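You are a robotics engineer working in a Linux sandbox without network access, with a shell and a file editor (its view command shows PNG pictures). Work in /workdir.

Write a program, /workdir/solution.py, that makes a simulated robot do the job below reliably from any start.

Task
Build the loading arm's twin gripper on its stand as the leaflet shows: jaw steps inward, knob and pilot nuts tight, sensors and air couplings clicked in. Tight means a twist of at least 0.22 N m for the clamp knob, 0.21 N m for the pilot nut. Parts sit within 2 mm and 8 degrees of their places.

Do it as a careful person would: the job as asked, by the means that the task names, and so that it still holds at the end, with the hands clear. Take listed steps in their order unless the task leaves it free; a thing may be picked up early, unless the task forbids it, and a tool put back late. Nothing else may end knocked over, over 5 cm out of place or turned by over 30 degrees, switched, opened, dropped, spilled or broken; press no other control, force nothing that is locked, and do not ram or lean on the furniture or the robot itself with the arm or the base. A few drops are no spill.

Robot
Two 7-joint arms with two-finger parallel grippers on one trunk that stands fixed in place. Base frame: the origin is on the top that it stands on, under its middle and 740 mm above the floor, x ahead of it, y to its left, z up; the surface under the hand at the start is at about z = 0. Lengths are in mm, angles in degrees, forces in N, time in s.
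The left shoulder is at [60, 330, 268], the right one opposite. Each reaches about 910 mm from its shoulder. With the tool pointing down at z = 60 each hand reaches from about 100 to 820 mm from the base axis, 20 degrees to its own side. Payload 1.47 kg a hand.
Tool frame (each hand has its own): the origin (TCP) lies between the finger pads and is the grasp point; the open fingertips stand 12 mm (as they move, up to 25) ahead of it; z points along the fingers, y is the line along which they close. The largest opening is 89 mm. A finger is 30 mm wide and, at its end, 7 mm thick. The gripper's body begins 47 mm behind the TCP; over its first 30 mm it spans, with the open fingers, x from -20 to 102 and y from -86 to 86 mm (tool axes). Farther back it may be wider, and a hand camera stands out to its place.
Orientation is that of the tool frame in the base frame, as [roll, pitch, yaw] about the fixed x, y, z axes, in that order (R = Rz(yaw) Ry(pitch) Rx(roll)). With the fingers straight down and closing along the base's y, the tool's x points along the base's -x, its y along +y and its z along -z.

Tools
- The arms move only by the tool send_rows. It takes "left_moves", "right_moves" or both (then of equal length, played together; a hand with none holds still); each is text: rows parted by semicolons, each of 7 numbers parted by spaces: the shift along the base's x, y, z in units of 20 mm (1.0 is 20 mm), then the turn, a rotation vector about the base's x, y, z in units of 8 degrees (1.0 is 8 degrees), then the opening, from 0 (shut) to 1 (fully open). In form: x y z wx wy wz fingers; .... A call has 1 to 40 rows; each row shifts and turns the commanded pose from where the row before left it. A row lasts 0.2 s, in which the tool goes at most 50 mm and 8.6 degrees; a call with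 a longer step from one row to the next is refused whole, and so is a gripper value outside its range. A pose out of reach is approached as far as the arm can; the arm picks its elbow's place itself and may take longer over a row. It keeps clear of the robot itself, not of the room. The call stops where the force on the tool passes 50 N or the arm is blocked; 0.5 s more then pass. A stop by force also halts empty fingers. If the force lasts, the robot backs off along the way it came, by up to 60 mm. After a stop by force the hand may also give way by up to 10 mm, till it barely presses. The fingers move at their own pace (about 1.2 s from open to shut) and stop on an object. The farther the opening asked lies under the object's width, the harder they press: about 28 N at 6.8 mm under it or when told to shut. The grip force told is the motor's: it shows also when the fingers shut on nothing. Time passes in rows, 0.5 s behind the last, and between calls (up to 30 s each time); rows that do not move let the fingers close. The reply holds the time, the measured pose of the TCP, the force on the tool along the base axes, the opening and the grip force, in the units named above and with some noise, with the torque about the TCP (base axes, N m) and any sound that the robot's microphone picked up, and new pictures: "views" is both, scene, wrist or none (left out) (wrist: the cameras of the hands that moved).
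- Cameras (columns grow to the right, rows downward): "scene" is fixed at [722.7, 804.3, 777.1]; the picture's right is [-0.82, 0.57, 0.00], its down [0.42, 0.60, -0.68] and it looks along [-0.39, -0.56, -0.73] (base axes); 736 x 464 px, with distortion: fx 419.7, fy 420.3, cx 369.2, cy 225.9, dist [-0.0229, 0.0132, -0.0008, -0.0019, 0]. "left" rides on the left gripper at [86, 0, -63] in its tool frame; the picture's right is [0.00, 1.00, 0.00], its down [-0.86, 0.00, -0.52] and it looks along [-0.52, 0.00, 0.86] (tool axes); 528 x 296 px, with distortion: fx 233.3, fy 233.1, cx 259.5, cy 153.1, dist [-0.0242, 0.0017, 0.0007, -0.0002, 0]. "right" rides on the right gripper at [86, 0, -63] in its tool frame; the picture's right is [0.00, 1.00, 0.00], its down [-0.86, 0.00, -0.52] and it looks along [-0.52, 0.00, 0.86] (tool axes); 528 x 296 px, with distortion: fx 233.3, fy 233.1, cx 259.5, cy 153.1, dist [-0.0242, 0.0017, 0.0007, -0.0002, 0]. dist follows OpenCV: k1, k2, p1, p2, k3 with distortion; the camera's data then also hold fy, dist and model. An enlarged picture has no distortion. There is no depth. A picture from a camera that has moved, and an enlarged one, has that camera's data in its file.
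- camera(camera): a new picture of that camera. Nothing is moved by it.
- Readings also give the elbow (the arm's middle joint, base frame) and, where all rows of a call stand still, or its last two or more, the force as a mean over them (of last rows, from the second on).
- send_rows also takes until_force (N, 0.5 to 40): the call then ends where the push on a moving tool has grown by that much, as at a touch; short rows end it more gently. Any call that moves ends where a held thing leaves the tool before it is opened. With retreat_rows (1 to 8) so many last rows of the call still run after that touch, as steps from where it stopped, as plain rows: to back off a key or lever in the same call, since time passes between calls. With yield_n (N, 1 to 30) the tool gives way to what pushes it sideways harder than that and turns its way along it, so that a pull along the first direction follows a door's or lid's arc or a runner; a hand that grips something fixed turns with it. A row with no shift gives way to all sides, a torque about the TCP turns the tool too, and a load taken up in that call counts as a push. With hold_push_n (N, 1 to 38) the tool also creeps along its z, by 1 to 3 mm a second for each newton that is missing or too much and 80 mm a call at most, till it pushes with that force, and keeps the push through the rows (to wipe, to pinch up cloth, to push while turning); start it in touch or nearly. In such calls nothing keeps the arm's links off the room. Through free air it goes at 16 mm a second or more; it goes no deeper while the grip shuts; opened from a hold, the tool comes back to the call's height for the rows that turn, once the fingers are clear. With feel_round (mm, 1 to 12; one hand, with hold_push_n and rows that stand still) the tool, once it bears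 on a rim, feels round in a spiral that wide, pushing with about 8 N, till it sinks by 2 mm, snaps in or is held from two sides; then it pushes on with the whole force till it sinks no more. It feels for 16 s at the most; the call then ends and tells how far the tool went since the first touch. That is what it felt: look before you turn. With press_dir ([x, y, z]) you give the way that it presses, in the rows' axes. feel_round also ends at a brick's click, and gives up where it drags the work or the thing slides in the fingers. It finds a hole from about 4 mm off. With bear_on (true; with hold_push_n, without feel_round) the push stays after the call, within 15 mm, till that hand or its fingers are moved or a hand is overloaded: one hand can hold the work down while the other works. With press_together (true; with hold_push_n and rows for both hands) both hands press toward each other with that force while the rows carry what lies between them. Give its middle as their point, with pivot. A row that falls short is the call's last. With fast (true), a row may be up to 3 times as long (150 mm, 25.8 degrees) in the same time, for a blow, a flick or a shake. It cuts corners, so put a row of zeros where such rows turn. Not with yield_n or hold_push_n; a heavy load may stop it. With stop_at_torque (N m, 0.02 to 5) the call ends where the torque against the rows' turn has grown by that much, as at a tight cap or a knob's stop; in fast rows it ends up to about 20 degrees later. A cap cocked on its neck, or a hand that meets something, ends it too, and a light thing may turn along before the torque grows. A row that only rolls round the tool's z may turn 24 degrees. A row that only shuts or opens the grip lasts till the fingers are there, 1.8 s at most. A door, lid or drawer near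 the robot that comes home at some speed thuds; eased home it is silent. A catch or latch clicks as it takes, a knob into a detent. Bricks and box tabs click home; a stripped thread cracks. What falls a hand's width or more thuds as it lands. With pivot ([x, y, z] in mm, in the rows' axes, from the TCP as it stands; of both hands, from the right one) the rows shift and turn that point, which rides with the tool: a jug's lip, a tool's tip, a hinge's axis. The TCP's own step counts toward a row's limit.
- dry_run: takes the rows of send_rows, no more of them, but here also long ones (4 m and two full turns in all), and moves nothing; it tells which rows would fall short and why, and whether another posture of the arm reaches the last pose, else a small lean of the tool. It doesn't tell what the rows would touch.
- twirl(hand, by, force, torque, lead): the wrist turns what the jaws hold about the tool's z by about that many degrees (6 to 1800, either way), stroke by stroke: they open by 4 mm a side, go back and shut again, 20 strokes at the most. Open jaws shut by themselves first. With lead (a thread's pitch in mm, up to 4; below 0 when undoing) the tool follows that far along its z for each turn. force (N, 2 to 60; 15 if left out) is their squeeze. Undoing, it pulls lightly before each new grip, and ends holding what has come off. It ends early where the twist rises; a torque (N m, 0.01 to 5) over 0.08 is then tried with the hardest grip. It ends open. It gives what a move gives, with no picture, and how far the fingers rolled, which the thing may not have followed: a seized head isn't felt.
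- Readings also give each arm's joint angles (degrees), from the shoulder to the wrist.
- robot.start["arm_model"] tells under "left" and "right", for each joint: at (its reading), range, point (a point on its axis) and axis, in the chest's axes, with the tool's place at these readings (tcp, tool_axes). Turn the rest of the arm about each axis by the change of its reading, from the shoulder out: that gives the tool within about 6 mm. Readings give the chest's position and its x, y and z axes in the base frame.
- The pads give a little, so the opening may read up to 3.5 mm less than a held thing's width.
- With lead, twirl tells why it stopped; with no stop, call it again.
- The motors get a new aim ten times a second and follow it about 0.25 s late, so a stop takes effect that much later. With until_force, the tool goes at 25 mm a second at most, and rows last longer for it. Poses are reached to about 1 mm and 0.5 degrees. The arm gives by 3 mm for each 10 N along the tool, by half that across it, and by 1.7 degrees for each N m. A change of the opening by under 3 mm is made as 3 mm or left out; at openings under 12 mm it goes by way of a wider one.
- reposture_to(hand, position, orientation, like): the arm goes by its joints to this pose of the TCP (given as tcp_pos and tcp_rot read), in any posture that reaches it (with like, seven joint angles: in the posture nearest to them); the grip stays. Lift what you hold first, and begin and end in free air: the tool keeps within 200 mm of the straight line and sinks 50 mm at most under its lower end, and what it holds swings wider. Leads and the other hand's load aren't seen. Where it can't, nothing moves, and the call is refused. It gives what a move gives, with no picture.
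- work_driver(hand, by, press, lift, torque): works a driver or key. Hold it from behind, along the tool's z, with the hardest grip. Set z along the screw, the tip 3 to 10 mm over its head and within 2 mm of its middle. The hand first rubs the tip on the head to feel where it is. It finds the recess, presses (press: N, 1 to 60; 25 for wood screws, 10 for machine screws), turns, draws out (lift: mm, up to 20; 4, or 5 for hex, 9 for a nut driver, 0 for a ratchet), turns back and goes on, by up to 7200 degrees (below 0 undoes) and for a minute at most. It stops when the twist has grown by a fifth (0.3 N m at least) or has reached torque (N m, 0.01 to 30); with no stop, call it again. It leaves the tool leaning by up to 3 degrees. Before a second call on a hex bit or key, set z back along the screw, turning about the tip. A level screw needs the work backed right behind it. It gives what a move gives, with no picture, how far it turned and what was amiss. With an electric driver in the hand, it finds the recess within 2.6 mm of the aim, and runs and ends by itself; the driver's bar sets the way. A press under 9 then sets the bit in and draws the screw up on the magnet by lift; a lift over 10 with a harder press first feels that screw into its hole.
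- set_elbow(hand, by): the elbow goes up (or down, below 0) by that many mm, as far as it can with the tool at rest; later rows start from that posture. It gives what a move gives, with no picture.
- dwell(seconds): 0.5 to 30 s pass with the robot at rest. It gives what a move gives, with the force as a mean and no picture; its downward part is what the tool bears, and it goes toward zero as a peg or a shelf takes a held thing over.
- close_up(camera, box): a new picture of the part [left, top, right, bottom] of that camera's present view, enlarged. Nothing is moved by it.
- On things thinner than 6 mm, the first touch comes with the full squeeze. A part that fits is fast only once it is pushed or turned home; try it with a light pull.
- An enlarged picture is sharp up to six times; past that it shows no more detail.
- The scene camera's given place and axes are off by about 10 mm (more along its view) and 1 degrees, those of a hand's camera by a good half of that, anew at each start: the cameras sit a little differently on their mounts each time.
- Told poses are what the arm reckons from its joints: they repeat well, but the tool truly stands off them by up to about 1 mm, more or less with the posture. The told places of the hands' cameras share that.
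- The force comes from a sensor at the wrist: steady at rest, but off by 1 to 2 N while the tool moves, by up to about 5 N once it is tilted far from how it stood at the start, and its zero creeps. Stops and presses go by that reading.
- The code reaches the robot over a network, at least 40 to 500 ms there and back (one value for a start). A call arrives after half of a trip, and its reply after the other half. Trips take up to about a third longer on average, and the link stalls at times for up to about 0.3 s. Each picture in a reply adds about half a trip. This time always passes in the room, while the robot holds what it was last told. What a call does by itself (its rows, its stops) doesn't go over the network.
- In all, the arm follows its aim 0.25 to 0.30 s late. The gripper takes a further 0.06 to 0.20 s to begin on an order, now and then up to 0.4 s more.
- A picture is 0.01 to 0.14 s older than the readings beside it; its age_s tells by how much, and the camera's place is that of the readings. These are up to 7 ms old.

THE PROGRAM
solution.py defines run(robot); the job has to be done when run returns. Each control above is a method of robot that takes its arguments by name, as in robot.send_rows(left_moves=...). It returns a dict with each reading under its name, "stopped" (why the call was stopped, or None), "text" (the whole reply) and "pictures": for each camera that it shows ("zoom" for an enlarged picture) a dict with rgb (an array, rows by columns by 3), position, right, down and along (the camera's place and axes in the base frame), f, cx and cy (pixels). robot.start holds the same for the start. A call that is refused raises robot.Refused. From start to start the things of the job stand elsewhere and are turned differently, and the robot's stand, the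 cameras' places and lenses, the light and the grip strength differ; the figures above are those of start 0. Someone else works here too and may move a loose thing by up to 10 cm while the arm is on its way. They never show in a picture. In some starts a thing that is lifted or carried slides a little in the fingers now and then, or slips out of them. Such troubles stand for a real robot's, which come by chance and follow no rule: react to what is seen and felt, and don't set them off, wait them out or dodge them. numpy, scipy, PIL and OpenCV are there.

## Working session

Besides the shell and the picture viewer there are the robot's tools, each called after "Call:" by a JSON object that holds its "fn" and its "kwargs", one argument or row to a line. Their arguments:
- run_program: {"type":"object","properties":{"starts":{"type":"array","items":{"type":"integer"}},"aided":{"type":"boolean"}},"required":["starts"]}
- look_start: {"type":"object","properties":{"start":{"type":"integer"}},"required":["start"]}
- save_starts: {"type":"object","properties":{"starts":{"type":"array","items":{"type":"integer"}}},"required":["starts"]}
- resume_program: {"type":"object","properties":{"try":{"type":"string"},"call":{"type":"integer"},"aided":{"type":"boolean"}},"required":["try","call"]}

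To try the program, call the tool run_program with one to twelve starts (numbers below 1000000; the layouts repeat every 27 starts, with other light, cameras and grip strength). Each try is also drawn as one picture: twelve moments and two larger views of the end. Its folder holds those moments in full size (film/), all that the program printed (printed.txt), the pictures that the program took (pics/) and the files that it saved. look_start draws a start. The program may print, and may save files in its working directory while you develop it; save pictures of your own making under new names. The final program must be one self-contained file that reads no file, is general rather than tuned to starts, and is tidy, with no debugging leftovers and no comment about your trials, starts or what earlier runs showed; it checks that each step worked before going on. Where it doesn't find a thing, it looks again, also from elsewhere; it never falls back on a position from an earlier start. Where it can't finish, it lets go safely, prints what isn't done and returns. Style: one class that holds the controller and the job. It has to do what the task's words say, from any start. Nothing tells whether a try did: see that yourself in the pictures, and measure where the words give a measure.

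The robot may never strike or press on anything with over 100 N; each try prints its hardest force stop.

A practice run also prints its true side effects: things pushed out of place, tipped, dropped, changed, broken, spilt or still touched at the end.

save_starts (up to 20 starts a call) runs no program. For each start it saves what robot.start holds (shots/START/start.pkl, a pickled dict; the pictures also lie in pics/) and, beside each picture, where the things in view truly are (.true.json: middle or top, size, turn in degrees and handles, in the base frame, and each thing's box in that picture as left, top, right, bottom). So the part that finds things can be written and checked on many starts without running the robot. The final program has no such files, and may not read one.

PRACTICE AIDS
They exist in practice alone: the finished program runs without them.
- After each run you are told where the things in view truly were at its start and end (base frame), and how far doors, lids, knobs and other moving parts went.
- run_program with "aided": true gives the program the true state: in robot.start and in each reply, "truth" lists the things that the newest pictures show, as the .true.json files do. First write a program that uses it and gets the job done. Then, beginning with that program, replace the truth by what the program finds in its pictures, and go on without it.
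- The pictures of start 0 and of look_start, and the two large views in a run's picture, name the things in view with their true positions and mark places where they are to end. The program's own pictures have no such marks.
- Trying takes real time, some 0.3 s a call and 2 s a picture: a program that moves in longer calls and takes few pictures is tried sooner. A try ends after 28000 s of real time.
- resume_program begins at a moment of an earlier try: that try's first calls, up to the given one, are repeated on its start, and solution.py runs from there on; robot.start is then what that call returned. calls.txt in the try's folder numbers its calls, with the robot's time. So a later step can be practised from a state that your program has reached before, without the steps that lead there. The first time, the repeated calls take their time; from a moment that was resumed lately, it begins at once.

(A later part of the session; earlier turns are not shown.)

Call:
{"fn": "run_program", "kwargs": {
  "starts": [0,1,2,4,5,7,8,10]
}}

```text
start 0: the program ran to its end; ended at 4143 s after 1217 calls; force stops 0; side effects: none; picture: runs/012_start0/film.png
truly, at the start (base frame, mm): carrier bar middle [445.0, 119.0, 55.0], turned 43.0 degrees; gripper body middle [392.0, 383.0, 18.0], turned 23.0 degrees; wedge piston middle [705.0, 358.0, 23.0], turned -174.0 degrees; jaw cover middle [640.0, 296.0, 12.0], turned 132.0 degrees; stepped jaw middle [241.0, 255.0, 15.0], turned -127.0 degrees; stepped jaw middle [366.0, -135.0, 15.0], turned -35.0 degrees; stepped jaw middle [323.0, -251.0, 15.0], turned -180.0 degrees; gripper body middle [318.0, 303.0, 18.0], turned -87.0 degrees; wedge piston middle [516.0, 381.0, 23.0], turned 125.0 degrees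; jaw cover middle [583.0, 548.0, 12.0], turned 61.0 degrees; stepped jaw middle [77.0, -57.0, 15.0], turned 92.0 degrees; stepped jaw middle [197.0, 216.0, 15.0], turned 92.0 degrees; stepped jaw middle [314.0, -170.0, 15.0], turned -127.0 degrees; clamp knob middle [100.0, -204.0, 16.0], turned 79.0 degrees; pilot nut middle [24.0, -175.0, 11.0], turned -10.0 degrees; jaw sensor middle [327.0, -73.0, 7.0], turned -145.0 degrees
truly, at the end (base frame, mm): carrier bar middle [368.0, 198.0, 71.0], turned -135.0 degrees; gripper body middle [308.0, 140.0, 58.0], turned -15.0 degrees; wedge piston middle [308.0, 137.0, 75.0], turned 157.0 degrees; jaw cover middle [429.0, 258.0, 88.0], turned 102.0 degrees; stepped jaw middle [284.0, 131.0, 81.0], turned -165.0 degrees; stepped jaw middle [435.0, 282.0, 81.0], turned 74.0 degrees; stepped jaw middle [314.0, 161.0, 81.0], turned 75.0 degrees; gripper body middle [429.0, 260.0, 58.0], turned -15.0 degrees; wedge piston middle [428.0, 258.0, 75.0], turned 151.0 degrees; jaw cover middle [308.0, 137.0, 88.0], turned 60.0 degrees; stepped jaw middle [326.0, 119.0, 81.0], turned -45.0 degrees; stepped jaw middle [404.0, 251.0, 81.0], turned -164.0 degrees; stepped jaw middle [526.0, 215.0, 5.0], turned 173.0 degrees; clamp knob middle [368.0, 198.0, 56.0], turned -16.0 degrees; pilot nut middle [308.0, 138.0, 111.0], turned -167.0 degrees; jaw sensor middle [482.0, 290.0, 52.0], turned -11.0 degrees
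170 Setback: the jaw does not go home.
369 Setback: no nut can be got.
607 Setback: no sensor is found that can be taken.
730 Setback: no sensor is found that can be taken.
861 Setback: no sensor is found that can be taken.
986 Setback: no sensor is found that can be taken.
1100 Setback: no sensor is found that can be taken.
1214 Setback: no sensor is found that can be taken.
1217 Not fitted: sensor.
built 19 t 4142.3 real 6970

start 1: the program did not end by itself; ended at 127 s after 52 calls; force stops 0; side effects: none; picture: runs/012_start1/film.png
truly, at the start (base frame, mm): carrier bar middle [467.0, -99.0, 55.0], turned -45.0 degrees; gripper body middle [191.0, -232.0, 18.0], turned 136.0 degrees; wedge piston middle [133.0, 101.0, 23.0], turned 138.0 degrees; jaw cover middle [166.0, 228.0, 12.0], turned -146.0 degrees; stepped jaw middle [887.0, -317.0, 15.0], turned 146.0 degrees; stepped jaw middle [563.0, -448.0, 15.0], turned -135.0 degrees; stepped jaw middle [831.0, -354.0, 15.0], turned 3.0 degrees; gripper body middle [271.0, 46.0, 18.0], turned -6.0 degrees; wedge piston middle [160.0, -23.0, 23.0], turned 81.0 degrees; jaw cover middle [128.0, -130.0, 12.0], turned 28.0 degrees; stepped jaw middle [770.0, -156.0, 15.0], turned -95.0 degrees; stepped jaw middle [357.0, -337.0, 15.0], turned 48.0 degrees; stepped jaw middle [675.0, -186.0, 15.0], turned -51.0 degrees; clamp knob middle [697.0, -326.0, 16.0], turned 45.0 degrees; pilot nut middle [295.0, -313.0, 11.0], turned 33.0 degrees; jaw sensor middle [670.0, -249.0, 7.0], turned -9.0 degrees
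truly, at the end (base frame, mm): carrier bar middle [467.0, -99.0, 55.0], turned -45.0 degrees; gripper body middle [191.0, -232.0, 18.0], turned 136.0 degrees; wedge piston middle [133.0, 101.0, 23.0], turned 138.0 degrees; jaw cover middle [166.0, 228.0, 12.0], turned -146.0 degrees; stepped jaw middle [887.0, -317.0, 15.0], turned 146.0 degrees; stepped jaw middle [563.0, -448.0, 15.0], turned -135.0 degrees; stepped jaw middle [831.0, -354.0, 15.0], turned 3.0 degrees; gripper body middle [271.0, 46.0, 18.0], turned -6.0 degrees; wedge piston middle [160.0, -23.0, 23.0], turned 81.0 degrees; jaw cover middle [128.0, -130.0, 12.0], turned 28.0 degrees; stepped jaw middle [770.0, -156.0, 15.0], turned -95.0 degrees; stepped jaw middle [357.0, -337.0, 15.0], turned 48.0 degrees; stepped jaw middle [675.0, -186.0, 15.0], turned -51.0 degrees; clamp knob middle [697.0, -326.0, 16.0], turned 45.0 degrees; pilot nut middle [295.0, -313.0, 11.0], turned 33.0 degrees; jaw sensor middle [670.0, -249.0, 7.0], turned -9.0 degrees

start 2: the program ran to its end; ended at 3226 s after 1183 calls; force stops 0; side effects: none; picture: runs/012_start2/film.png
truly, at the start (base frame, mm): carrier bar middle [467.0, 170.0, 55.0], turned -135.0 degrees; gripper body middle [756.0, 409.0, 18.0], turned -168.0 degrees; wedge piston middle [378.0, 463.0, 23.0], turned -165.0 degrees; jaw cover middle [570.0, 395.0, 12.0], turned -57.0 degrees; stepped jaw middle [271.0, 320.0, 15.0], turned -56.0 degrees; stepped jaw middle [240.0, 378.0, 15.0], turned 66.0 degrees; gripper body middle [420.0, 534.0, 18.0], turned -118.0 degrees; wedge piston middle [360.0, 160.0, 23.0], turned 173.0 degrees; jaw cover middle [660.0, 347.0, 12.0], turned 85.0 degrees; stepped jaw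 middle [335.0, 363.0, 15.0], turned 157.0 degrees; stepped jaw middle [332.0, -42.0, 15.0], turned -156.0 degrees; stepped jaw middle [201.0, 270.0, 15.0], turned -178.0 degrees; clamp knob middle [94.0, 80.0, 16.0], turned 35.0 degrees; pilot nut middle [201.0, -97.0, 11.0], turned 98.0 degrees; jaw sensor middle [201.0, 187.0, 7.0], turned 91.0 degrees; air coupling middle [303.0, -120.0, 8.0], turned -89.0 degrees
truly, at the end (base frame, mm): carrier bar middle [367.0, 269.0, 71.0], turned -135.0 degrees; gripper body middle [305.0, 208.0, 58.0], turned 104.0 degrees; wedge piston middle [308.0, 208.0, 75.0], turned 171.0 degrees; jaw cover middle [428.0, 329.0, 88.0], turned -88.0 degrees; stepped jaw middle [404.0, 322.0, 81.0], turned -165.0 degrees; stepped jaw middle [325.0, 190.0, 81.0], turned -46.0 degrees; stepped jaw middle [426.0, 538.0, 6.0], turned 120.0 degrees; gripper body middle [430.0, 327.0, 58.0], turned -135.0 degrees; wedge piston middle [428.0, 329.0, 75.0], turned -142.0 degrees; jaw cover middle [308.0, 208.0, 88.0], turned 85.0 degrees; stepped jaw middle [435.0, 353.0, 81.0], turned 75.0 degrees; stepped jaw middle [446.0, 311.0, 81.0], turned -45.0 degrees; stepped jaw middle [283.0, 202.0, 81.0], turned -165.0 degrees; clamp knob middle [368.0, 269.0, 56.0], turned -130.0 degrees; pilot nut middle [307.0, 208.0, 111.0], turned -8.0 degrees; jaw sensor middle [481.0, 361.0, 52.0], turned -11.0 degrees
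332 Setback: the coupling slipped out of the fingers.
602 Setback: no sensor is found that can be taken.
727 Setback: no sensor is found that can be taken.
818 Setback: the left arm finds no way to rest.
940 Setback: no sensor is found that can be taken.
1061 Setback: no sensor is found that can be taken.
1180 Setback: no sensor is found that can be taken.
1183 Not fitted: sensor.
built 19 t 3225.8 real 5606

start 4: the program did not end by itself; ended at 104 s after 52 calls; force stops 0; side effects: none; picture: runs/012_start4/film.png
truly, at the start (base frame, mm): carrier bar middle [533.0, 83.0, 50.0], turned -134.0 degrees; gripper body middle [504.0, 385.0, 18.0], turned 47.0 degrees; wedge piston middle [523.0, 524.0, 23.0], turned 39.0 degrees; jaw cover middle [601.0, 277.0, 12.0], turned 138.0 degrees; stepped jaw middle [392.0, 125.0, 15.0], turned 118.0 degrees; stepped jaw middle [150.0, 231.0, 15.0], turned 70.0 degrees; stepped jaw middle [384.0, -243.0, 15.0], turned 84.0 degrees; gripper body middle [319.0, 319.0, 18.0], turned 45.0 degrees; wedge piston middle [409.0, 359.0, 23.0], turned 127.0 degrees; jaw cover middle [759.0, 211.0, 12.0], turned -104.0 degrees; stepped jaw middle [490.0, 217.0, 15.0], turned 72.0 degrees; stepped jaw middle [117.0, -93.0, 15.0], turned 42.0 degrees; stepped jaw middle [347.0, -44.0, 15.0], turned -37.0 degrees; clamp knob middle [352.0, -178.0, 16.0], turned -102.0 degrees; pilot nut middle [272.0, -126.0, 11.0], turned 150.0 degrees; jaw sensor middle [134.0, 171.0, 7.0], turned 142.0 degrees
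truly, at the end (base frame, mm): carrier bar middle [533.0, 83.0, 50.0], turned -134.0 degrees; gripper body middle [504.0, 385.0, 18.0], turned 47.0 degrees; wedge piston middle [523.0, 524.0, 23.0], turned 39.0 degrees; jaw cover middle [601.0, 277.0, 12.0], turned 138.0 degrees; stepped jaw middle [392.0, 125.0, 15.0], turned 118.0 degrees; stepped jaw middle [150.0, 231.0, 15.0], turned 70.0 degrees; stepped jaw middle [384.0, -243.0, 15.0], turned 84.0 degrees; gripper body middle [319.0, 319.0, 18.0], turned 45.0 degrees; wedge piston middle [409.0, 359.0, 23.0], turned 127.0 degrees; jaw cover middle [759.0, 211.0, 12.0], turned -104.0 degrees; stepped jaw middle [490.0, 217.0, 15.0], turned 72.0 degrees; stepped jaw middle [117.0, -93.0, 15.0], turned 42.0 degrees; stepped jaw middle [347.0, -44.0, 15.0], turned -37.0 degrees; clamp knob middle [352.0, -178.0, 16.0], turned -102.0 degrees; pilot nut middle [272.0, -126.0, 11.0], turned 150.0 degrees; jaw sensor middle [134.0, 171.0, 7.0], turned 142.0 degrees

start 5: the program ran to its end; ended at 2544 s after 558 calls; force stops 0; side effects: none; picture: runs/012_start5/film.png
truly, at the start (base frame, mm): carrier bar middle [467.0, 170.0, 55.0], turned -135.0 degrees; gripper body middle [521.0, 390.0, 18.0], turned 144.0 degrees; wedge piston middle [683.0, 445.0, 23.0], turned 175.0 degrees; jaw cover middle [682.0, 323.0, 12.0], turned -109.0 degrees; stepped jaw middle [171.0, -1.0, 15.0], turned -49.0 degrees; stepped jaw middle [218.0, 301.0, 15.0], turned 153.0 degrees; stepped jaw middle [289.0, 53.0, 15.0], turned -48.0 degrees; gripper body middle [324.0, 425.0, 18.0], turned 87.0 degrees; wedge piston middle [591.0, 519.0, 23.0], turned -5.0 degrees; jaw cover middle [781.0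, 265.0, 12.0], turned -29.0 degrees; stepped jaw middle [455.0, 233.0, 15.0], turned -140.0 degrees; stepped jaw middle [196.0, 345.0, 15.0], turned -18.0 degrees; stepped jaw middle [37.0, -73.0, 15.0], turned 165.0 degrees; clamp knob middle [325.0, 127.0, 16.0], turned 105.0 degrees; pilot nut middle [142.0, 279.0, 11.0], turned -20.0 degrees; jaw sensor middle [268.0, 367.0, 7.0], turned -129.0 degrees
truly, at the end (base frame, mm): carrier bar middle [368.0, 269.0, 71.0], turned -135.0 degrees; gripper body middle [306.0, 208.0, 58.0], turned 105.0 degrees; wedge piston middle [428.0, 329.0, 75.0], turned -138.0 degrees; jaw cover middle [428.0, 328.0, 88.0], turned -139.0 degrees; stepped jaw middle [434.0, 353.0, 81.0], turned 75.0 degrees; stepped jaw middle [284.0, 202.0, 81.0], turned -165.0 degrees; stepped jaw middle [404.0, 322.0, 81.0], turned -166.0 degrees; gripper body middle [425.0, 328.0, 58.0], turned 105.0 degrees; wedge piston middle [308.0, 208.0, 75.0], turned -37.0 degrees; jaw cover middle [309.0, 208.0, 88.0], turned -44.0 degrees; stepped jaw middle [446.0, 311.0, 81.0], turned -44.0 degrees; stepped jaw middle [315.0, 232.0, 81.0], turned 72.0 degrees; stepped jaw middle [326.0, 191.0, 81.0], turned -45.0 degrees; clamp knob middle [368.0, 269.0, 56.0], turned -80.0 degrees; pilot nut middle [142.0, 279.0, 11.0], turned -20.0 degrees; jaw sensor middle [268.0, 367.0, 7.0], turned -129.0 degrees
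356 Setback: no nut can be got.
385 Setback: no nut can be got.
415 Setback: no nut can be got.
438 Setback: no nut can be got.
470 Setback: no nut can be got.
500 Setback: no nut can be got.
508 Setback: the right arm finds no way to rest.
518 Setback: the right arm finds no way to rest.
528 Setback: the right arm finds no way to rest.
538 Setback: the right arm finds no way to rest.
548 Setback: the right arm finds no way to rest.
558 Setback: the right arm finds no way to rest.
558 Not fitted: nut, coupling, coupling, sensor, sensor.
built 15 t 2544.4 real 4639

start 7: the program ran to its end; ended at 1636 s after 411 calls; force stops 0; side effects: none; picture: runs/012_start7/film.png
truly, at the start (base frame, mm): carrier bar middle [467.0, -170.0, 55.0], turned -45.0 degrees; gripper body middle [176.0, -232.0, 18.0], turned -90.0 degrees; wedge piston middle [47.0, -102.0, 23.0], turned -73.0 degrees; jaw cover middle [280.0, 23.0, 12.0], turned -174.0 degrees; stepped jaw middle [729.0, -226.0, 15.0], turned -117.0 degrees; stepped jaw middle [256.0, -499.0, 15.0], turned 104.0 degrees; stepped jaw middle [552.0, -372.0, 15.0], turned 121.0 degrees; gripper body middle [367.0, -383.0, 18.0], turned -20.0 degrees; wedge piston middle [186.0, -20.0, 23.0], turned 124.0 degrees; jaw cover middle [175.0, 136.0, 12.0], turned 20.0 degrees; stepped jaw middle [548.0, -478.0, 15.0], turned -71.0 degrees; stepped jaw middle [648.0, -267.0, 15.0], turned 140.0 degrees; stepped jaw middle [349.0, -494.0, 15.0], turned 164.0 degrees; clamp knob middle [802.0, -271.0, 16.0], turned 76.0 degrees; pilot nut middle [616.0, -545.0, 11.0], turned 127.0 degrees; jaw sensor middle [764.0, -369.0, 7.0], turned -32.0 degrees
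truly, at the end (base frame, mm): carrier bar middle [368.0, -269.0, 71.0], turned -45.0 degrees; gripper body middle [426.0, -328.0, 58.0], turned 76.0 degrees; jaw cover middle [309.0, -208.0, 88.0], turned 93.0 degrees; stepped jaw middle [404.0, -323.0, 81.0], turned 168.0 degrees; stepped jaw middle [315.0, -233.0, 81.0], turned -74.0 degrees; stepped jaw middle [446.0, -311.0, 81.0], turned 46.0 degrees; gripper body middle [310.0, -207.0, 58.0], turned -45.0 degrees; jaw cover middle [429.0, -329.0, 88.0], turned 23.0 degrees; stepped jaw middle [362.0, -161.0, 6.0], turned -101.0 degrees; stepped jaw middle [435.0, -353.0, 81.0], turned -74.0 degrees; stepped jaw middle [284.0, -202.0, 81.0], turned 165.0 degrees; clamp knob middle [368.0, -269.0, 56.0], turned -118.0 degrees; pilot nut middle [428.0, -329.0, 111.0], turned 87.0 degrees; jaw sensor middle [482.0, -361.0, 52.0], turned 13.0 degrees; air coupling middle [254.0, -176.0, 49.0], turned 167.0 degrees; pilot nut middle [308.0, -209.0, 111.0], turned -169.0 degrees
411 The twin gripper is built.
built 20 t 1635.7 real 3503

start 8: the program did not end by itself; ended at 106 s after 51 calls; force stops 0; side effects: none; picture: runs/012_start8/film.png
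truly, at the start (base frame, mm): carrier bar middle [440.0, 223.0, 50.0], turned 45.0 degrees; gripper body middle [383.0, 620.0, 18.0], turned -83.0 degrees; wedge piston middle [481.0, 522.0, 23.0], turned 73.0 degrees; jaw cover middle [677.0, 459.0, 12.0], turned -23.0 degrees; stepped jaw middle [365.0, 378.0, 15.0], turned 35.0 degrees; stepped jaw middle [62.0, -159.0, 15.0], turned 57.0 degrees; stepped jaw middle [282.0, 4.0, 15.0], turned -109.0 degrees; gripper body middle [517.0, 441.0, 18.0], turned 86.0 degrees; wedge piston middle [617.0, 288.0, 23.0], turned 122.0 degrees; jaw cover middle [231.0, 476.0, 12.0], turned 70.0 degrees; stepped jaw middle [-8.0, -160.0, 15.0], turned -19.0 degrees; stepped jaw middle [37.0, 125.0, 15.0], turned 144.0 degrees; stepped jaw middle [447.0, 93.0, 15.0], turned 18.0 degrees; clamp knob middle [127.0, 102.0, 16.0], turned -126.0 degrees; pilot nut middle [514.0, 124.0, 11.0], turned 43.0 degrees; jaw sensor middle [156.0, -8.0, 7.0], turned -73.0 degrees
truly, at the end (base frame, mm): carrier bar middle [440.0, 223.0, 50.0], turned 45.0 degrees; gripper body middle [383.0, 620.0, 18.0], turned -83.0 degrees; wedge piston middle [481.0, 522.0, 23.0], turned 73.0 degrees; jaw cover middle [677.0, 459.0, 12.0], turned -23.0 degrees; stepped jaw middle [365.0, 378.0, 15.0], turned 35.0 degrees; stepped jaw middle [62.0, -159.0, 15.0], turned 57.0 degrees; stepped jaw middle [282.0, 4.0, 15.0], turned -109.0 degrees; gripper body middle [517.0, 441.0, 18.0], turned 86.0 degrees; wedge piston middle [617.0, 288.0, 23.0], turned 122.0 degrees; stepped jaw middle [-8.0, -160.0, 15.0], turned -19.0 degrees; stepped jaw middle [37.0, 125.0, 15.0], turned 144.0 degrees; stepped jaw middle [447.0, 93.0, 15.0], turned 18.0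 degrees; clamp knob middle [127.0, 102.0, 16.0], turned -126.0 degrees; pilot nut middle [514.0, 124.0, 11.0], turned 43.0 degrees; jaw sensor middle [156.0, -8.0, 7.0], turned -73.0 degrees; air coupling middle [144.0, -178.0, 8.0], turned -48.0 degrees

start 10: the program did not end by itself; ended at 83 s after 50 calls; force stops 0; side effects: none; picture: runs/012_start10/film.png
truly, at the start (base frame, mm): carrier bar middle [467.0, 99.0, 55.0], turned -135.0 degrees; gripper body middle [797.0, 231.0, 18.0], turned -153.0 degrees; wedge piston middle [287.0, 334.0, 23.0], turned 83.0 degrees; jaw cover middle [571.0, 530.0, 12.0], turned -122.0 degrees; stepped jaw middle [395.0, 113.0, 15.0], turned 41.0 degrees; stepped jaw middle [269.0, 230.0, 15.0], turned -118.0 degrees; stepped jaw middle [50.0, 96.0, 15.0], turned -79.0 degrees; gripper body middle [624.0, 352.0, 18.0], turned -31.0 degrees; wedge piston middle [723.0, 398.0, 23.0], turned 151.0 degrees; jaw cover middle [658.0, 472.0, 12.0], turned 33.0 degrees; stepped jaw middle [205.0, -3.0, 15.0], turned 32.0 degrees; stepped jaw middle [294.0, 4.0, 15.0], turned 38.0 degrees; clamp knob middle [102.0, -45.0, 16.0], turned -100.0 degrees; pilot nut middle [303.0, -63.0, 11.0], turned 136.0 degrees; jaw sensor middle [362.0, -101.0, 7.0], turned -121.0 degrees; air coupling middle [121.0, -130.0, 8.0], turned -179.0 degrees
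truly, at the end (base frame, mm): carrier bar middle [467.0, 99.0, 55.0], turned -135.0 degrees; gripper body middle [797.0, 231.0, 18.0], turned -153.0 degrees; wedge piston middle [287.0, 334.0, 23.0], turned 83.0 degrees; jaw cover middle [571.0, 530.0, 12.0], turned -122.0 degrees; stepped jaw middle [395.0, 113.0, 15.0], turned 41.0 degrees; stepped jaw middle [269.0, 230.0, 15.0], turned -118.0 degrees; stepped jaw middle [50.0, 96.0, 15.0], turned -79.0 degrees; gripper body middle [624.0, 352.0, 18.0], turned -31.0 degrees; wedge piston middle [723.0, 398.0, 23.0], turned 151.0 degrees; jaw cover middle [658.0, 472.0, 12.0], turned 33.0 degrees; stepped jaw middle [205.0, -3.0, 15.0], turned 32.0 degrees; stepped jaw middle [294.0, 4.0, 15.0], turned 38.0 degrees; clamp knob middle [102.0, -45.0, 16.0], turned -100.0 degrees; pilot nut middle [303.0, -63.0, 11.0], turned 136.0 degrees; jaw sensor middle [362.0, -101.0, 7.0], turned -121.0 degrees; air coupling middle [121.0, -130.0, 8.0], turned -179.0 degrees
```

```bash
cd /workdir; free -m; cat /sys/fs/cgroup/memory.max /sys/fs/cgroup/memory.peak /sys/fs/cgroup/memory.events 2>/dev/null; for s in 1 4 8 10; do tail -2 runs/012_start$s/log.txt | cut -c1-150; cat runs/012_start$s/printed.txt | tail -3; done; for s in 0 2 5 7; do echo == $s; grep -E "STEP|LEAFLET" runs/012_start$s/log.txt | awk '{printf "%s ", $0 "|"}' | cut -c1-1200; echo; done
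```

```text
               total        used        free      shared  buff/cache   available
Mem:            3984         344        3308          13         554        3639
Swap:              0           0           0
47 120  . send_ 5  [ 715.1 -227.8  273.8] F [0.0, 0.3, 0.0] w 88.9 J3 11 J7 -78 
50 125  . send_ 15  [381.6 199.4 259.3] F [0.1, -0.1, -0.2] w 88.9 J3 19 J7 4 
47 87  . set_e 1 {'by': 250} [ 198.5 -273.8  259.8] F [0.1, 0.1, -0.2] w 88.8 J3 47 J7 13 ['left OOR: row 1']
50 93  . send_ 22  [679.4 366.5 281. ] F [0.0, -0.1, 0.0] w 88.8 J3 1 J7 52 
46 91  . send_ 18  [357.5 296.  260.1] F [0.2, -0.3, -0.1] w 88.8 J3 -8 J7 97 
49 106  . send_ 15  [661.8 180.1 260.6] F [-0.5, -0.4, -0.1] w 88.8 J3 -22 J7 -4 
44 75  . set_e 1 {'by': 250} [292.3 520.1 260.6] F [0.3, 0.1, -0.1] w 88.8 J3 -12 J7 -79 ['left OOR: row 1']
47 79  . send_ 17  [651.9 395.4 280.1] F [0.3, 0.0, 0.0] w 88.8 J3 12 J7 55 
== 0
21 47 LEAFLET [ -7. 249.] -0.9| 50 124 STEP 0 bar real 371 cpu 80| 63 190 STEP 1 knob real 452 cpu 85| 80 400 STEP 2 body real 750 cpu 89| 94 439 STEP 3 body real 809 cpu 95| 107 482 STEP 4 piston real 896 cpu 106| 120 522 STEP 5 piston real 982 cpu 116| 133 560 STEP 6 jaw real 1074 cpu 123| 148 613 STEP 7 jaw real 1263 cpu 130| 177 713 STEP 7 jaw real 1511 cpu 135| 190 744 STEP 8 jaw real 1552 cpu 140| 217 812 STEP 9 jaw real 1669 cpu 147| 242 894 STEP 10 jaw real 1799 cpu 162| 258 935 STEP 11 jaw real 1872 cpu 168| 284 999 STEP 12 cover real 1975 cpu 175| 297 1038 STEP 13 cover real 2047 cpu 184| 310 1077 STEP 14 nut real 2126 cpu 193| 327 1274 STEP 15 nut real 2759 cpu 202| 371 1447 STEP 15 nut real 2963 cpu 257| 401 1703 STEP 16 coupling real 3578 cpu 272| 431 1787 STEP 17 coupling real 3706 cpu 281| 463 1886 STEP 18 sensor real 3855 cpu 291| 493 1964 STEP 19 sensor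 real 3956 cpu 300| 609 2317 STEP 19 sensor real 4434 cpu 468| 732 2698 STEP 19 sensor real 5006 cpu 660| 863 3080 STEP 19 sensor real 5536 cpu 809| 988 3448 STEP 19 sensor real 6063 cpu 974| 1102 3808 STEP 19 sensor real 6563 cpu 1137| 

== 2
21 38 LEAFLET [ -6. 243.] -0.6| 52 106 STEP 0 bar real 329 cpu 56| 65 161 STEP 1 knob real 405 cpu 62| 88 379 STEP 2 body real 720 cpu 71| 102 413 STEP 3 body real 777 cpu 75| 115 445 STEP 4 piston real 835 cpu 81| 128 477 STEP 5 piston real 901 cpu 89| 141 507 STEP 6 jaw real 965 cpu 97| 154 536 STEP 7 jaw real 1030 cpu 102| 170 572 STEP 8 jaw real 1105 cpu 110| 183 598 STEP 9 jaw real 1164 cpu 114| 213 672 STEP 10 jaw real 1297 cpu 124| 239 730 STEP 11 jaw real 1408 cpu 131| 265 790 STEP 12 cover real 1502 cpu 139| 278 822 STEP 13 cover real 1552 cpu 148| 291 851 STEP 14 nut real 1599 cpu 155| 308 1048 STEP 15 nut real 2321 cpu 164| 325 1239 STEP 16 coupling real 2856 cpu 170| 334 1264 STEP 16 coupling real 2888 cpu 173| 375 1346 STEP 17 coupling real 3040 cpu 186| 407 1425 STEP 18 sensor real 3192 cpu 195| 453 1539 STEP 19 sensor real 3357 cpu 211| 604 1889 STEP 19 sensor real 3824 cpu 338| 729 2181 STEP 19 sensor real 4189 cpu 442| 820 2391 STEP 19 sensor real 4462 cpu 519| 942 2667 STEP 19 sensor real 4827 cpu 606| 1063 2938 STEP 19 sensor real 5201 cpu 687| 

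== 5
21 38 LEAFLET [  1. 243.] -0.6| 52 105 STEP 0 bar real 323 cpu 52| 65 159 STEP 1 knob real 402 cpu 58| 87 379 STEP 2 body real 716 cpu 73| 100 410 STEP 3 body real 768 cpu 79| 117 454 STEP 4 piston real 881 cpu 83| 130 487 STEP 5 piston real 945 cpu 90| 143 518 STEP 6 jaw real 1026 cpu 96| 156 547 STEP 7 jaw real 1088 cpu 102| 171 582 STEP 8 jaw real 1196 cpu 108| 185 613 STEP 9 jaw real 1247 cpu 114| 212 690 STEP 10 jaw real 1401 cpu 126| 239 748 STEP 11 jaw real 1487 cpu 133| 266 806 STEP 12 cover real 1592 cpu 139| 279 839 STEP 13 cover real 1657 cpu 148| 303 913 STEP 14 nut real 1788 cpu 174| 321 1113 STEP 15 nut real 2510 cpu 180| 358 1329 STEP 15 nut real 2860 cpu 326| 387 1529 STEP 15 nut real 3169 cpu 472| 417 1774 STEP 15 nut real 3516 cpu 628| 440 2002 STEP 15 nut real 3852 cpu 797| 472 2245 STEP 15 nut real 4204 cpu 967| 

== 7
22 45 LEAFLET [-58. 213.] -6.2| 54 124 STEP 0 bar real 386 cpu 89| 68 182 STEP 1 knob real 461 cpu 94| 103 483 STEP 2 body real 876 cpu 105| 117 520 STEP 3 body real 934 cpu 112| 143 600 STEP 4 piston real 1084 cpu 123| 157 636 STEP 5 piston real 1165 cpu 129| 172 674 STEP 6 jaw real 1246 cpu 135| 186 710 STEP 7 jaw real 1317 cpu 143| 200 741 STEP 8 jaw real 1373 cpu 149| 215 784 STEP 9 jaw real 1443 cpu 154| 228 816 STEP 10 jaw real 1483 cpu 160| 245 878 STEP 11 jaw real 1646 cpu 170| 258 909 STEP 12 cover real 1696 cpu 174| 272 948 STEP 13 cover real 1767 cpu 184| 286 984 STEP 14 nut real 1839 cpu 191| 302 1189 STEP 15 nut real 2480 cpu 199| 318 1384 STEP 16 coupling real 3027 cpu 206| 336 1435 STEP 17 coupling real 3141 cpu 212| 365 1509 STEP 18 sensor real 3298 cpu 221| 380 1549 STEP 19 sensor real 3369 cpu 226| 
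```

```bash
cd /workdir; for s in 0 2 5 7; do echo == $s; grep -E "HELD|CHECK|PRINT" runs/012_start$s/log.txt | cut -d' ' -f1,3- | awk '/HELD/{h=$0;next} /CHECK/{print h " " $0;next} {print h; print}' | sed -e 's/  */ /g; s/\[ /[/g; s/, /,/g' | cut -c1-170; done
```

```text
== 0
58 HELD [-0.2 -0. -0.1] [-0. 0.1 -0. ] 0.61 63 CHECK bar [(0.72,[0.6,0.1]),(0.51,[2.5,0.3]),(0.43,[5.3,0.3]),(0.28,[8.5,0.1])]
72 HELD [-0.5 -0. -0.3] [-0. -0. -0.] 0.42 80 CHECK knob [(0.46,[0.7,0.1]),(0.43,[1.8,0.5]),(0.18,[5.5,0.6]),(0.15,[8.8,0.2])]
89 HELD [-0.1 -0.1 -0.2] [-0. 0.2 -0.1] 0.51 94 CHECK body [(0.56,[0.4,0.3]),(0.55,[1.7,0.4]),(0.28,[6.1,0.5]),(0.35,[9.4,0.4])]
102 HELD [-0.3 0. -0.3] [-0. 0. 0.1] 0.52 107 CHECK body [(0.55,[0.3,0.4]),(0.49,[1.5,0.5]),(0.3,[6.2,0.6]),(0.37,[9.1,0.2])]
115 HELD [-0.2 -0. -0.1] [0. 0.1 -0. ] 0.67 120 CHECK piston [(0.65,[0.1,0.1]),(0.49,[2.7,0.2]),(0.48,[5.9,0.2]),(0.41,[8.9,0.1])]
128 HELD [-0.4 0. -0.2] [-0. 0.1 -0. ] 0.72 133 CHECK piston [(0.64,[0.2,0.1]),(0.56,[2.6,0.5]),(0.44,[5.9,0.2]),(0.37,[8.8,0.2])]
141 HELD SLID [-4.2 0.1 3.7] [-0. 1.4 -0. ] 0.49 148 CHECK jaw [(0.22,[0.3,0.4]),(0.16,[3.6,1.2]),(0.25,[6.1,1.2]),(0.18,[8.7,1.5])]
156 HELD SLID [-4.6 0.1 3.7] [-0. 0.1 -0. ] 0.58
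170 PRINT Setback: the jaw does not go home.
185 HELD [-0.3 0.1 -0.1] [-0. -0. -0.] 0.45 190 CHECK jaw [(0.7,[0.5,0.5]),(0.62,[2.1,0.5]),(0.52,[6.4,0.4]),(0.52,[8.6,0.5])]
210 HELD [-0.1 -0.1 0. ] [-0. -0. -0.] 0.56 217 CHECK jaw [(0.78,[0.1,1.0]),(0.61,[3.0,1.2]),(0.61,[6.3,1.0]),(0.51,[8.9,1.2])]
237 HELD [-0.2 -0. -0.1] [0. -0. -0.] 0.37 242 CHECK jaw [(0.67,[0.4,1.0]),(0.65,[2.3,0.9]),(0.6,[6.3,0.9]),(0.59,[9.3,0.7])]
253 HELD [-0.1 0. -0. ] [-0. -0. 0.] 0.63 258 CHECK jaw [(0.74,[0.2,0.4]),(0.61,[2.9,0.4]),(0.57,[6.5,0.5]),(0.54,[8.6,0.5])]
279 HELD [-0.2 -0. -0. ] [0. -0. -0.] 0.52 284 CHECK jaw [(0.73,[0.2,0.6]),(0.6,[2.4,0.7]),(0.55,[6.4,1.4]),(0.47,[8.8,1.3])]
292 HELD [-0.8 0. -0.1] [-0. -0. 0.] 0.60 297 CHECK cover [(0.59,[0.2,0.1]),(0.48,[1.7,0.2]),(0.33,[5.7,0.2]),(0.25,[8.3,0.2])]
305 HELD [-0.5 0. -0.1] [-0. 0. 0.] 0.60 310 CHECK cover [(0.59,[0.3,0.2]),(0.47,[1.8,0.1]),(0.31,[5.9,0.2]),(0.26,[8.4,0.4])]
319 HELD [-0.5 -0. -0.2] [0. 0. 0.] 0.66 327 CHECK nut [(0.5,[0.4,0.2]),(0.39,[1.8,0.4]),(0.27,[5.2,0.3]),(0.12,[9.2,0.2])]
319 HELD [-0.5 -0. -0.2] [0. 0. 0.] 0.66
369 PRINT Setback: no nut can be got.
393 HELD [-0.3 -0. -0.1] [0. 0. 0.] 0.62 401 CHECK nut [(0.58,[0.3,0.5]),(0.5,[1.7,0.4]),(0.3,[5.5,0.2]),(0.24,[9.1,0.2])]
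423 HELD [0. -0. 0.] [0. -0. 0.] 0.58 431 CHECK coupling [(0.66,[0.2,0.5]),(0.33,[3.1,0.3]),(0.28,[5.9,0.3]),(0.22,[9.1,0.3])]
455 HELD [-0.1 -0. 0. ] [0. -0. 0.] 0.55 463 CHECK coupling [(0.66,[0.5,0.3]),(0.35,[3.2,0.1]),(0.31,[6.1,0.1]),(0.22,[9.3,0.1])]
485 HELD [-0.1 -0. -0. ] [0. -0. 0.] 0.52 493 CHECK sensor [(0.67,[0.4,0.2]),(0.37,[3.2,0.1]),(0.35,[5.9,0.1]),(0.26,[9.3,0.0])]
485 HELD [-0.1 -0. -0. ] [0. -0. 0.] 0.52
607 PRINT Setback: no sensor is found that can be taken.
485 HELD [-0.1 -0. -0. ] [0. -0. 0.] 0.52
730 PRINT Setback: no sensor is found that can be taken.
485 HELD [-0.1 -0. -0. ] [0. -0. 0.] 0.52
861 PRINT Setback: no sensor is found that can be taken.
485 HELD [-0.1 -0. -0. ] [0. -0. 0.] 0.52
986 PRINT Setback: no sensor is found that can be taken.
485 HELD [-0.1 -0. -0. ] [0. -0. 0.] 0.52
1100 PRINT Setback: no sensor is found that can be taken.
485 HELD [-0.1 -0. -0. ] [0. -0. 0.] 0.52
1214 PRINT Setback: no sensor is found that can be taken.
485 HELD [-0.1 -0. -0. ] [0. -0. 0.] 0.52
1217 PRINT Not fitted: sensor.
== 2
60 HELD [0. 0. -0.1] [-0. -0.1 0. ] 0.59 65 CHECK bar [(0.73,[0.6,0.1]),(0.57,[2.6,0.3]),(0.49,[4.4,0.2]),(0.28,[8.4,0.3])]
80 HELD [-0.2 0. -0.1] [0. -0. 0.] 0.44 88 CHECK knob [(0.45,[0.5,0.1]),(0.43,[1.8,0.5]),(0.18,[5.6,0.4]),(0.14,[8.9,0.3])]
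97 HELD [-0.2 -0.1 -0.4] [-0. 0.2 -0.2] 0.53 102 CHECK body [(0.56,[0.2,0.3]),(0.54,[1.6,0.2]),(0.27,[6.0,0.7]),(0.35,[9.3,0.6])]
110 HELD [-0.6 0. -0.4] [0. 0.1 0.4] 0.53 115 CHECK body [(0.57,[0.3,0.2]),(0.5,[1.6,0.4]),(0.32,[5.9,0.8]),(0.37,[9.1,0.2])]
123 HELD [-0.4 -0.1 -0.2] [-0. 0.1 -0. ] 0.63 128 CHECK piston [(0.65,[0.1,0.1]),(0.52,[2.8,0.2]),(0.5,[5.9,0.2]),(0.42,[8.8,0.2])]
136 HELD [-0.3 -0. -0.2] [0. 0.1 -0. ] 0.72 141 CHECK piston [(0.62,[0.2,0.3]),(0.59,[2.7,0.5]),(0.47,[5.7,0.3]),(0.41,[8.8,0.2])]
149 HELD [-0.3 0.1 -0.1] [-0. -0. 0.] 0.54 154 CHECK jaw [(0.62,[0.3,0.9]),(0.58,[2.3,0.8]),(0.57,[6.2,0.9]),(0.58,[8.9,0.8])]
165 HELD [-0.3 0.1 -0.1] [-0. -0. 0.] 0.44 170 CHECK jaw [(0.65,[0.5,0.6]),(0.6,[2.3,0.5]),(0.58,[6.4,0.4]),(0.56,[8.8,0.3])]
178 HELD [-0.2 -0.1 -0. ] [0. -0. -0.] 0.70 183 CHECK jaw [(0.72,[0.2,0.3]),(0.56,[2.4,0.6]),(0.45,[6.0,0.9]),(0.52,[8.8,1.0])]
208 HELD [-0.2 0.1 -0.1] [-0. -0. 0.] 0.46 213 CHECK jaw [(0.65,[0.2,0.4]),(0.59,[2.4,0.5]),(0.61,[6.1,0.5]),(0.57,[9.0,0.4])]
232 HELD SLID [-4.5 -0.2 3.6] [0. 1.7 0. ] 0.53 239 CHECK jaw [(0.41,[0.4,0.8]),(0.52,[3.1,0.4]),(0.52,[5.8,0.4]),(0.5,[8.5,0.4])]
258 HELD [-0. 0. 0.] [0. -0. -0.] 0.63 265 CHECK jaw [(0.76,[0.3,1.1]),(0.64,[2.5,1.1]),(0.58,[6.2,0.7]),(0.54,[8.8,0.6])]
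273 HELD [-0.5 -0. -0.1] [-0. -0. -0.] 0.64 278 CHECK cover [(0.55,[0.3,0.2]),(0.43,[1.9,0.2]),(0.31,[5.9,0.2]),(0.28,[8.2,0.2])]
286 HELD [-0.8 -0.1 -0.2] [-0. 0. -0.] 0.62 291 CHECK cover [(0.6,[0.3,0.3]),(0.45,[1.6,0.3]),(0.31,[6.0,0.4]),(0.31,[8.4,0.2])]
300 HELD [0.2 -0.1 0.1] [-0. -0. 0.] 0.64 308 CHECK nut [(0.58,[0.5,0.2]),(0.52,[1.9,0.4]),(0.29,[5.3,0.1]),(0.17,[9.1,0.1])]
317 HELD [-0.3 -0. -0.2] [-0. 0. 0.] 0.63 325 CHECK nut [(0.52,[0.4,0.1]),(0.41,[1.9,0.5]),(0.28,[5.3,0.2]),(0.21,[9.3,0.1])]
317 HELD [-0.3 -0. -0.2] [-0. 0. 0.] 0.63
332 PRINT Setback: the coupling slipped out of the fingers.
366 HELD [-0. -0. 0.] [0. -0. 0.] 0.52 375 CHECK coupling [(0.66,[0.2,0.1]),(0.32,[2.9,0.2]),(0.28,[5.7,0.2]),(0.25,[9.2,0.2])]
398 HELD [-0.1 -0. -0. ] [0. -0. 0.] 0.58 407 CHECK coupling [(0.54,[0.7,0.1]),(0.54,[1.8,0.2]),(0.33,[5.7,0.1]),(0.23,[9.2,0.1])]
445 HELD SLID [-0. -0. 1.3] [0. -2.3 0. ] 0.64 453 CHECK sensor [(0.65,[0.3,0.2]),(0.4,[3.1,0.2]),(0.39,[5.8,0.1]),(0.28,[9.3,0.2])]
445 HELD SLID [-0. -0. 1.3] [0. -2.3 0. ] 0.64
602 PRINT Setback: no sensor is found that can be taken.
445 HELD SLID [-0. -0. 1.3] [0. -2.3 0. ] 0.64
727 PRINT Setback: no sensor is found that can be taken.
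445 HELD SLID [-0. -0. 1.3] [0. -2.3 0. ] 0.64
818 PRINT Setback: the left arm finds no way to rest.
445 HELD SLID [-0. -0. 1.3] [0. -2.3 0. ] 0.64
940 PRINT Setback: no sensor is found that can be taken.
445 HELD SLID [-0. -0. 1.3] [0. -2.3 0. ] 0.64
1061 PRINT Setback: no sensor is found that can be taken.
445 HELD SLID [-0. -0. 1.3] [0. -2.3 0. ] 0.64
1180 PRINT Setback: no sensor is found that can be taken.
445 HELD SLID [-0. -0. 1.3] [0. -2.3 0. ] 0.64
1183 PRINT Not fitted: sensor.
== 5
60 HELD [0.2 -0.2 0. ] [0. -0. -0.] 0.61 65 CHECK bar [(0.74,[0.7,0.2]),(0.58,[2.3,0.3]),(0.47,[5.3,0.2]),(0.33,[8.3,0.2])]
79 HELD [-0.4 -0. -0.3] [-0. -0. -0.] 0.43 87 CHECK knob [(0.51,[0.9,0.4]),(0.46,[1.9,0.6]),(0.24,[5.5,0.5]),(0.2,[8.9,0.2])]
95 HELD [-0.3 -0.1 -0.4] [-0. 0.3 0.2] 0.56 100 CHECK body [(0.65,[0.1,0.6]),(0.62,[1.4,0.6]),(0.31,[5.7,0.8]),(0.37,[9.6,0.8])]
108 HELD [-0. 0. -0.] [-0. -0. -0.1] 0.17 117 CHECK body [(0.6,[0.3,0.3]),(0.55,[1.4,0.3]),(0.27,[5.7,0.6]),(0.38,[9.2,0.8])]
125 HELD [-0.1 -0. -0.1] [0. 0.1 -0. ] 0.72 130 CHECK piston [(0.7,[0.1,0.2]),(0.61,[2.5,0.7]),(0.5,[6.0,0.1]),(0.44,[8.7,0.4])]
138 HELD [-0.3 -0. -0.2] [-0. 0.1 0. ] 0.69 143 CHECK piston [(0.64,[0.1,0.2]),(0.55,[2.6,0.5]),(0.47,[5.9,0.2]),(0.4,[8.9,0.0])]
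151 HELD [-0.1 -0. -0. ] [0. -0. -0.] 0.47 156 CHECK jaw [(0.74,[0.4,0.4]),(0.67,[2.1,0.6]),(0.56,[6.3,0.9]),(0.55,[9.0,0.8])]
164 HELD [-0.3 -0. -0.1] [0. -0. -0.] 0.55 171 CHECK jaw [(0.67,[0.5,0.9]),(0.71,[2.2,0.9]),(0.51,[6.3,1.2]),(0.5,[8.6,1.5])]
180 HELD SLID [-4.8 0.1 3.1] [-0. 1.7 -0. ] 0.56 185 CHECK jaw [(0.52,[0.2,0.8]),(0.55,[2.6,0.7]),(0.6,[6.0,0.9]),(0.49,[9.1,0.4])]
205 HELD SLID [-4.7 0.2 3.4] [-0. 2.6 -0. ] 0.54 212 CHECK jaw [(0.51,[0.3,0.6]),(0.6,[2.8,0.7]),(0.6,[5.9,0.5]),(0.49,[8.8,0.5])]
232 HELD SLID [-4.6 0.1 3.3] [-0. 2.7 0. ] 0.60 239 CHECK jaw [(0.58,[0.4,1.0]),(0.61,[2.2,0.9]),(0.42,[6.2,0.6]),(0.41,[8.8,0.4])]
259 HELD [-0.4 -0.1 -0.1] [0. -0. 0.] 0.62 266 CHECK jaw [(0.84,[0.4,0.7]),(0.75,[2.2,0.7]),(0.65,[6.3,0.7]),(0.62,[8.6,0.6])]
274 HELD [-0.5 0. -0. ] [-0. 0. 0.] 0.63 279 CHECK cover [(0.58,[0.4,0.1]),(0.39,[2.0,0.1]),(0.3,[5.9,0.1]),(0.26,[8.5,0.5])]
298 HELD [-0.7 -0. -0.1] [-0. 0. -0.] 0.64 303 CHECK cover [(0.59,[0.1,0.2]),(0.44,[1.7,0.3]),(0.31,[5.9,0.2]),(0.28,[8.4,0.3])]
313 HELD [-0.6 -0.1 -0.2] [-0. 0. -0.] 0.66 321 CHECK nut [(0.59,[0.4,0.2]),(0.53,[1.7,0.3]),(0.29,[5.2,0.3]),(0.15,[9.1,0.1])]
313 HELD [-0.6 -0.1 -0.2] [-0. 0. -0.] 0.66
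356 PRINT Setback: no nut can be got.
313 HELD [-0.6 -0.1 -0.2] [-0. 0. -0.] 0.66
385 PRINT Setback: no nut can be got.
313 HELD [-0.6 -0.1 -0.2] [-0. 0. -0.] 0.66
415 PRINT Setback: no nut can be got.
313 HELD [-0.6 -0.1 -0.2] [-0. 0. -0.] 0.66
438 PRINT Setback: no nut can be got.
313 HELD [-0.6 -0.1 -0.2] [-0. 0. -0.] 0.66
470 PRINT Setback: no nut can be got.
313 HELD [-0.6 -0.1 -0.2] [-0. 0. -0.] 0.66
500 PRINT Setback: no nut can be got.
313 HELD [-0.6 -0.1 -0.2] [-0. 0. -0.] 0.66
508 PRINT Setback: the right arm finds no way to rest.
313 HELD [-0.6 -0.1 -0.2] [-0. 0. -0.] 0.66
518 PRINT Setback: the right arm finds no way to rest.
313 HELD [-0.6 -0.1 -0.2] [-0. 0. -0.] 0.66
528 PRINT Setback: the right arm finds no way to rest.
313 HELD [-0.6 -0.1 -0.2] [-0. 0. -0.] 0.66
538 PRINT Setback: the right arm finds no way to rest.
313 HELD [-0.6 -0.1 -0.2] [-0. 0. -0.] 0.66
548 PRINT Setback: the right arm finds no way to rest.
313 HELD [-0.6 -0.1 -0.2] [-0. 0. -0.] 0.66
558 PRINT Setback: the right arm finds no way to rest.
313 HELD [-0.6 -0.1 -0.2] [-0. 0. -0.] 0.66
558 PRINT Not fitted: nut,coupling,coupling,sensor,sensor.
== 7
63 HELD [0.1 -0.1 -0.1] [0. 0. -0.] 0.68 68 CHECK bar [(0.82,[0.5,0.0]),(0.61,[2.3,0.4]),(0.49,[4.4,0.2]),(0.3,[8.5,0.3])]
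94 HELD [-0.4 0.1 -0.2] [0. -0. 0.] 0.48 103 CHECK knob [(0.55,[0.8,0.4]),(0.52,[2.0,0.8]),(0.28,[5.0,0.9]),(0.16,[8.9,0.2])]
112 HELD [-0. -0.1 -0.3] [0. 0.1 0.2] 0.63 117 CHECK body [(0.69,[0.2,0.1]),(0.66,[1.4,0.2]),(0.31,[5.9,0.2]),(0.42,[9.4,0.3])]
138 HELD [-0.1 -0.1 -0.3] [0. 0.2 0. ] 0.60 143 CHECK body [(0.69,[0.2,0.2]),(0.66,[1.6,0.3]),(0.34,[6.0,0.3]),(0.4,[9.3,0.4])]
152 HELD [-0.3 -0.1 -0.2] [-0. 0.1 0. ] 0.71 157 CHECK piston [(0.76,[0.1,0.1]),(0.59,[2.6,0.4]),(0.53,[5.9,0.1]),(0.44,[8.9,0.0])]
167 HELD [-0.3 -0.1 -0.2] [-0. 0.1 0. ] 0.68 172 CHECK piston [(0.7,[0.1,0.2]),(0.58,[2.6,0.5]),(0.5,[6.0,0.1]),(0.45,[8.8,0.3])]
181 HELD SLID [-4. -0. 3.3] [0. 2.3 -0. ] 0.68 186 CHECK jaw [(0.49,[0.8,0.6]),(0.45,[3.7,0.7]),(0.56,[5.8,0.5]),(0.41,[8.5,0.2])]
195 HELD [-0.3 0.1 -0.1] [-0. -0. 0.] 0.66 200 CHECK jaw [(0.85,[0.4,0.7]),(0.62,[2.2,0.8]),(0.59,[6.6,1.0]),(0.55,[8.4,1.4])]
208 HELD [-0.4 0. -0.1] [0. -0. -0.] 0.74 215 CHECK jaw [(0.83,[0.7,0.4]),(0.73,[2.7,0.2]),(0.56,[6.0,0.4]),(0.55,[8.7,0.6])]
223 HELD [-0.2 -0.1 -0.1] [0. -0. -0.] 0.69 228 CHECK jaw [(0.81,[0.1,0.0]),(0.66,[2.2,0.3]),(0.57,[6.6,0.5]),(0.58,[8.5,0.3])]
236 HELD [-0.4 -0. -0.1] [0. -0. -0.] 0.71 245 CHECK jaw [(0.6,[0.5,2.2]),(0.56,[3.1,1.9]),(0.55,[6.1,1.5]),(0.51,[8.6,1.0])]
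253 HELD [-0.3 -0. -0.1] [0. -0. -0.] 0.65 258 CHECK jaw [(0.82,[0.6,0.6]),(0.8,[2.5,0.7]),(0.66,[6.4,0.8]),(0.57,[8.8,0.6])]
267 HELD [-0.4 -0.1 -0.2] [0. -0. -0.] 0.73 272 CHECK cover [(0.73,[0.2,0.3]),(0.6,[1.8,0.3]),(0.42,[5.9,0.2]),(0.36,[8.2,0.2])]
281 HELD [-0.2 -0.1 -0.1] [-0. 0. 0.] 0.74 286 CHECK cover [(0.65,[0.4,0.3]),(0.46,[2.2,0.3]),(0.37,[5.8,0.4]),(0.29,[8.3,0.2])]
294 HELD [-0.3 -0.1 -0.1] [-0. -0. -0.] 0.69 302 CHECK nut [(0.66,[0.5,0.1]),(0.57,[1.9,0.5]),(0.34,[5.3,0.2]),(0.22,[9.0,0.1])]
310 HELD [-0.4 -0.1 -0.2] [-0. -0. 0.] 0.75 318 CHECK nut [(0.72,[0.5,0.2]),(0.54,[2.1,0.7]),(0.36,[5.3,0.2]),(0.24,[9.2,0.1])]
328 HELD [-0.4 -0. -0.2] [-0. -0. 0.] 0.72 336 CHECK coupling [(0.76,[0.5,0.5]),(0.38,[3.2,0.3]),(0.3,[6.0,0.3]),(0.26,[9.3,0.3])]
356 HELD [-0.2 -0.1 -0.1] [0. -0. -0.] 0.69 365 CHECK coupling [(0.72,[0.6,0.4]),(0.36,[2.8,0.1]),(0.34,[6.1,0.2]),(0.28,[9.3,0.1])]
373 HELD [-0.2 -0. -0.1] [0. -0. -0.] 0.63 380 CHECK sensor [(0.76,[0.3,0.2]),(0.42,[2.4,0.1]),(0.38,[6.2,0.2]),(0.34,[8.7,0.2])]
402 HELD [-0.2 0.1 -0. ] [-0. -0. -0.] 0.59 410 CHECK sensor [(0.79,[0.2,0.2]),(0.43,[3.0,0.2]),(0.44,[5.9,0.2]),(0.35,[9.0,0.1])]
402 HELD [-0.2 0.1 -0. ] [-0. -0. -0.] 0.59
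411 PRINT The twin gripper is built.
```

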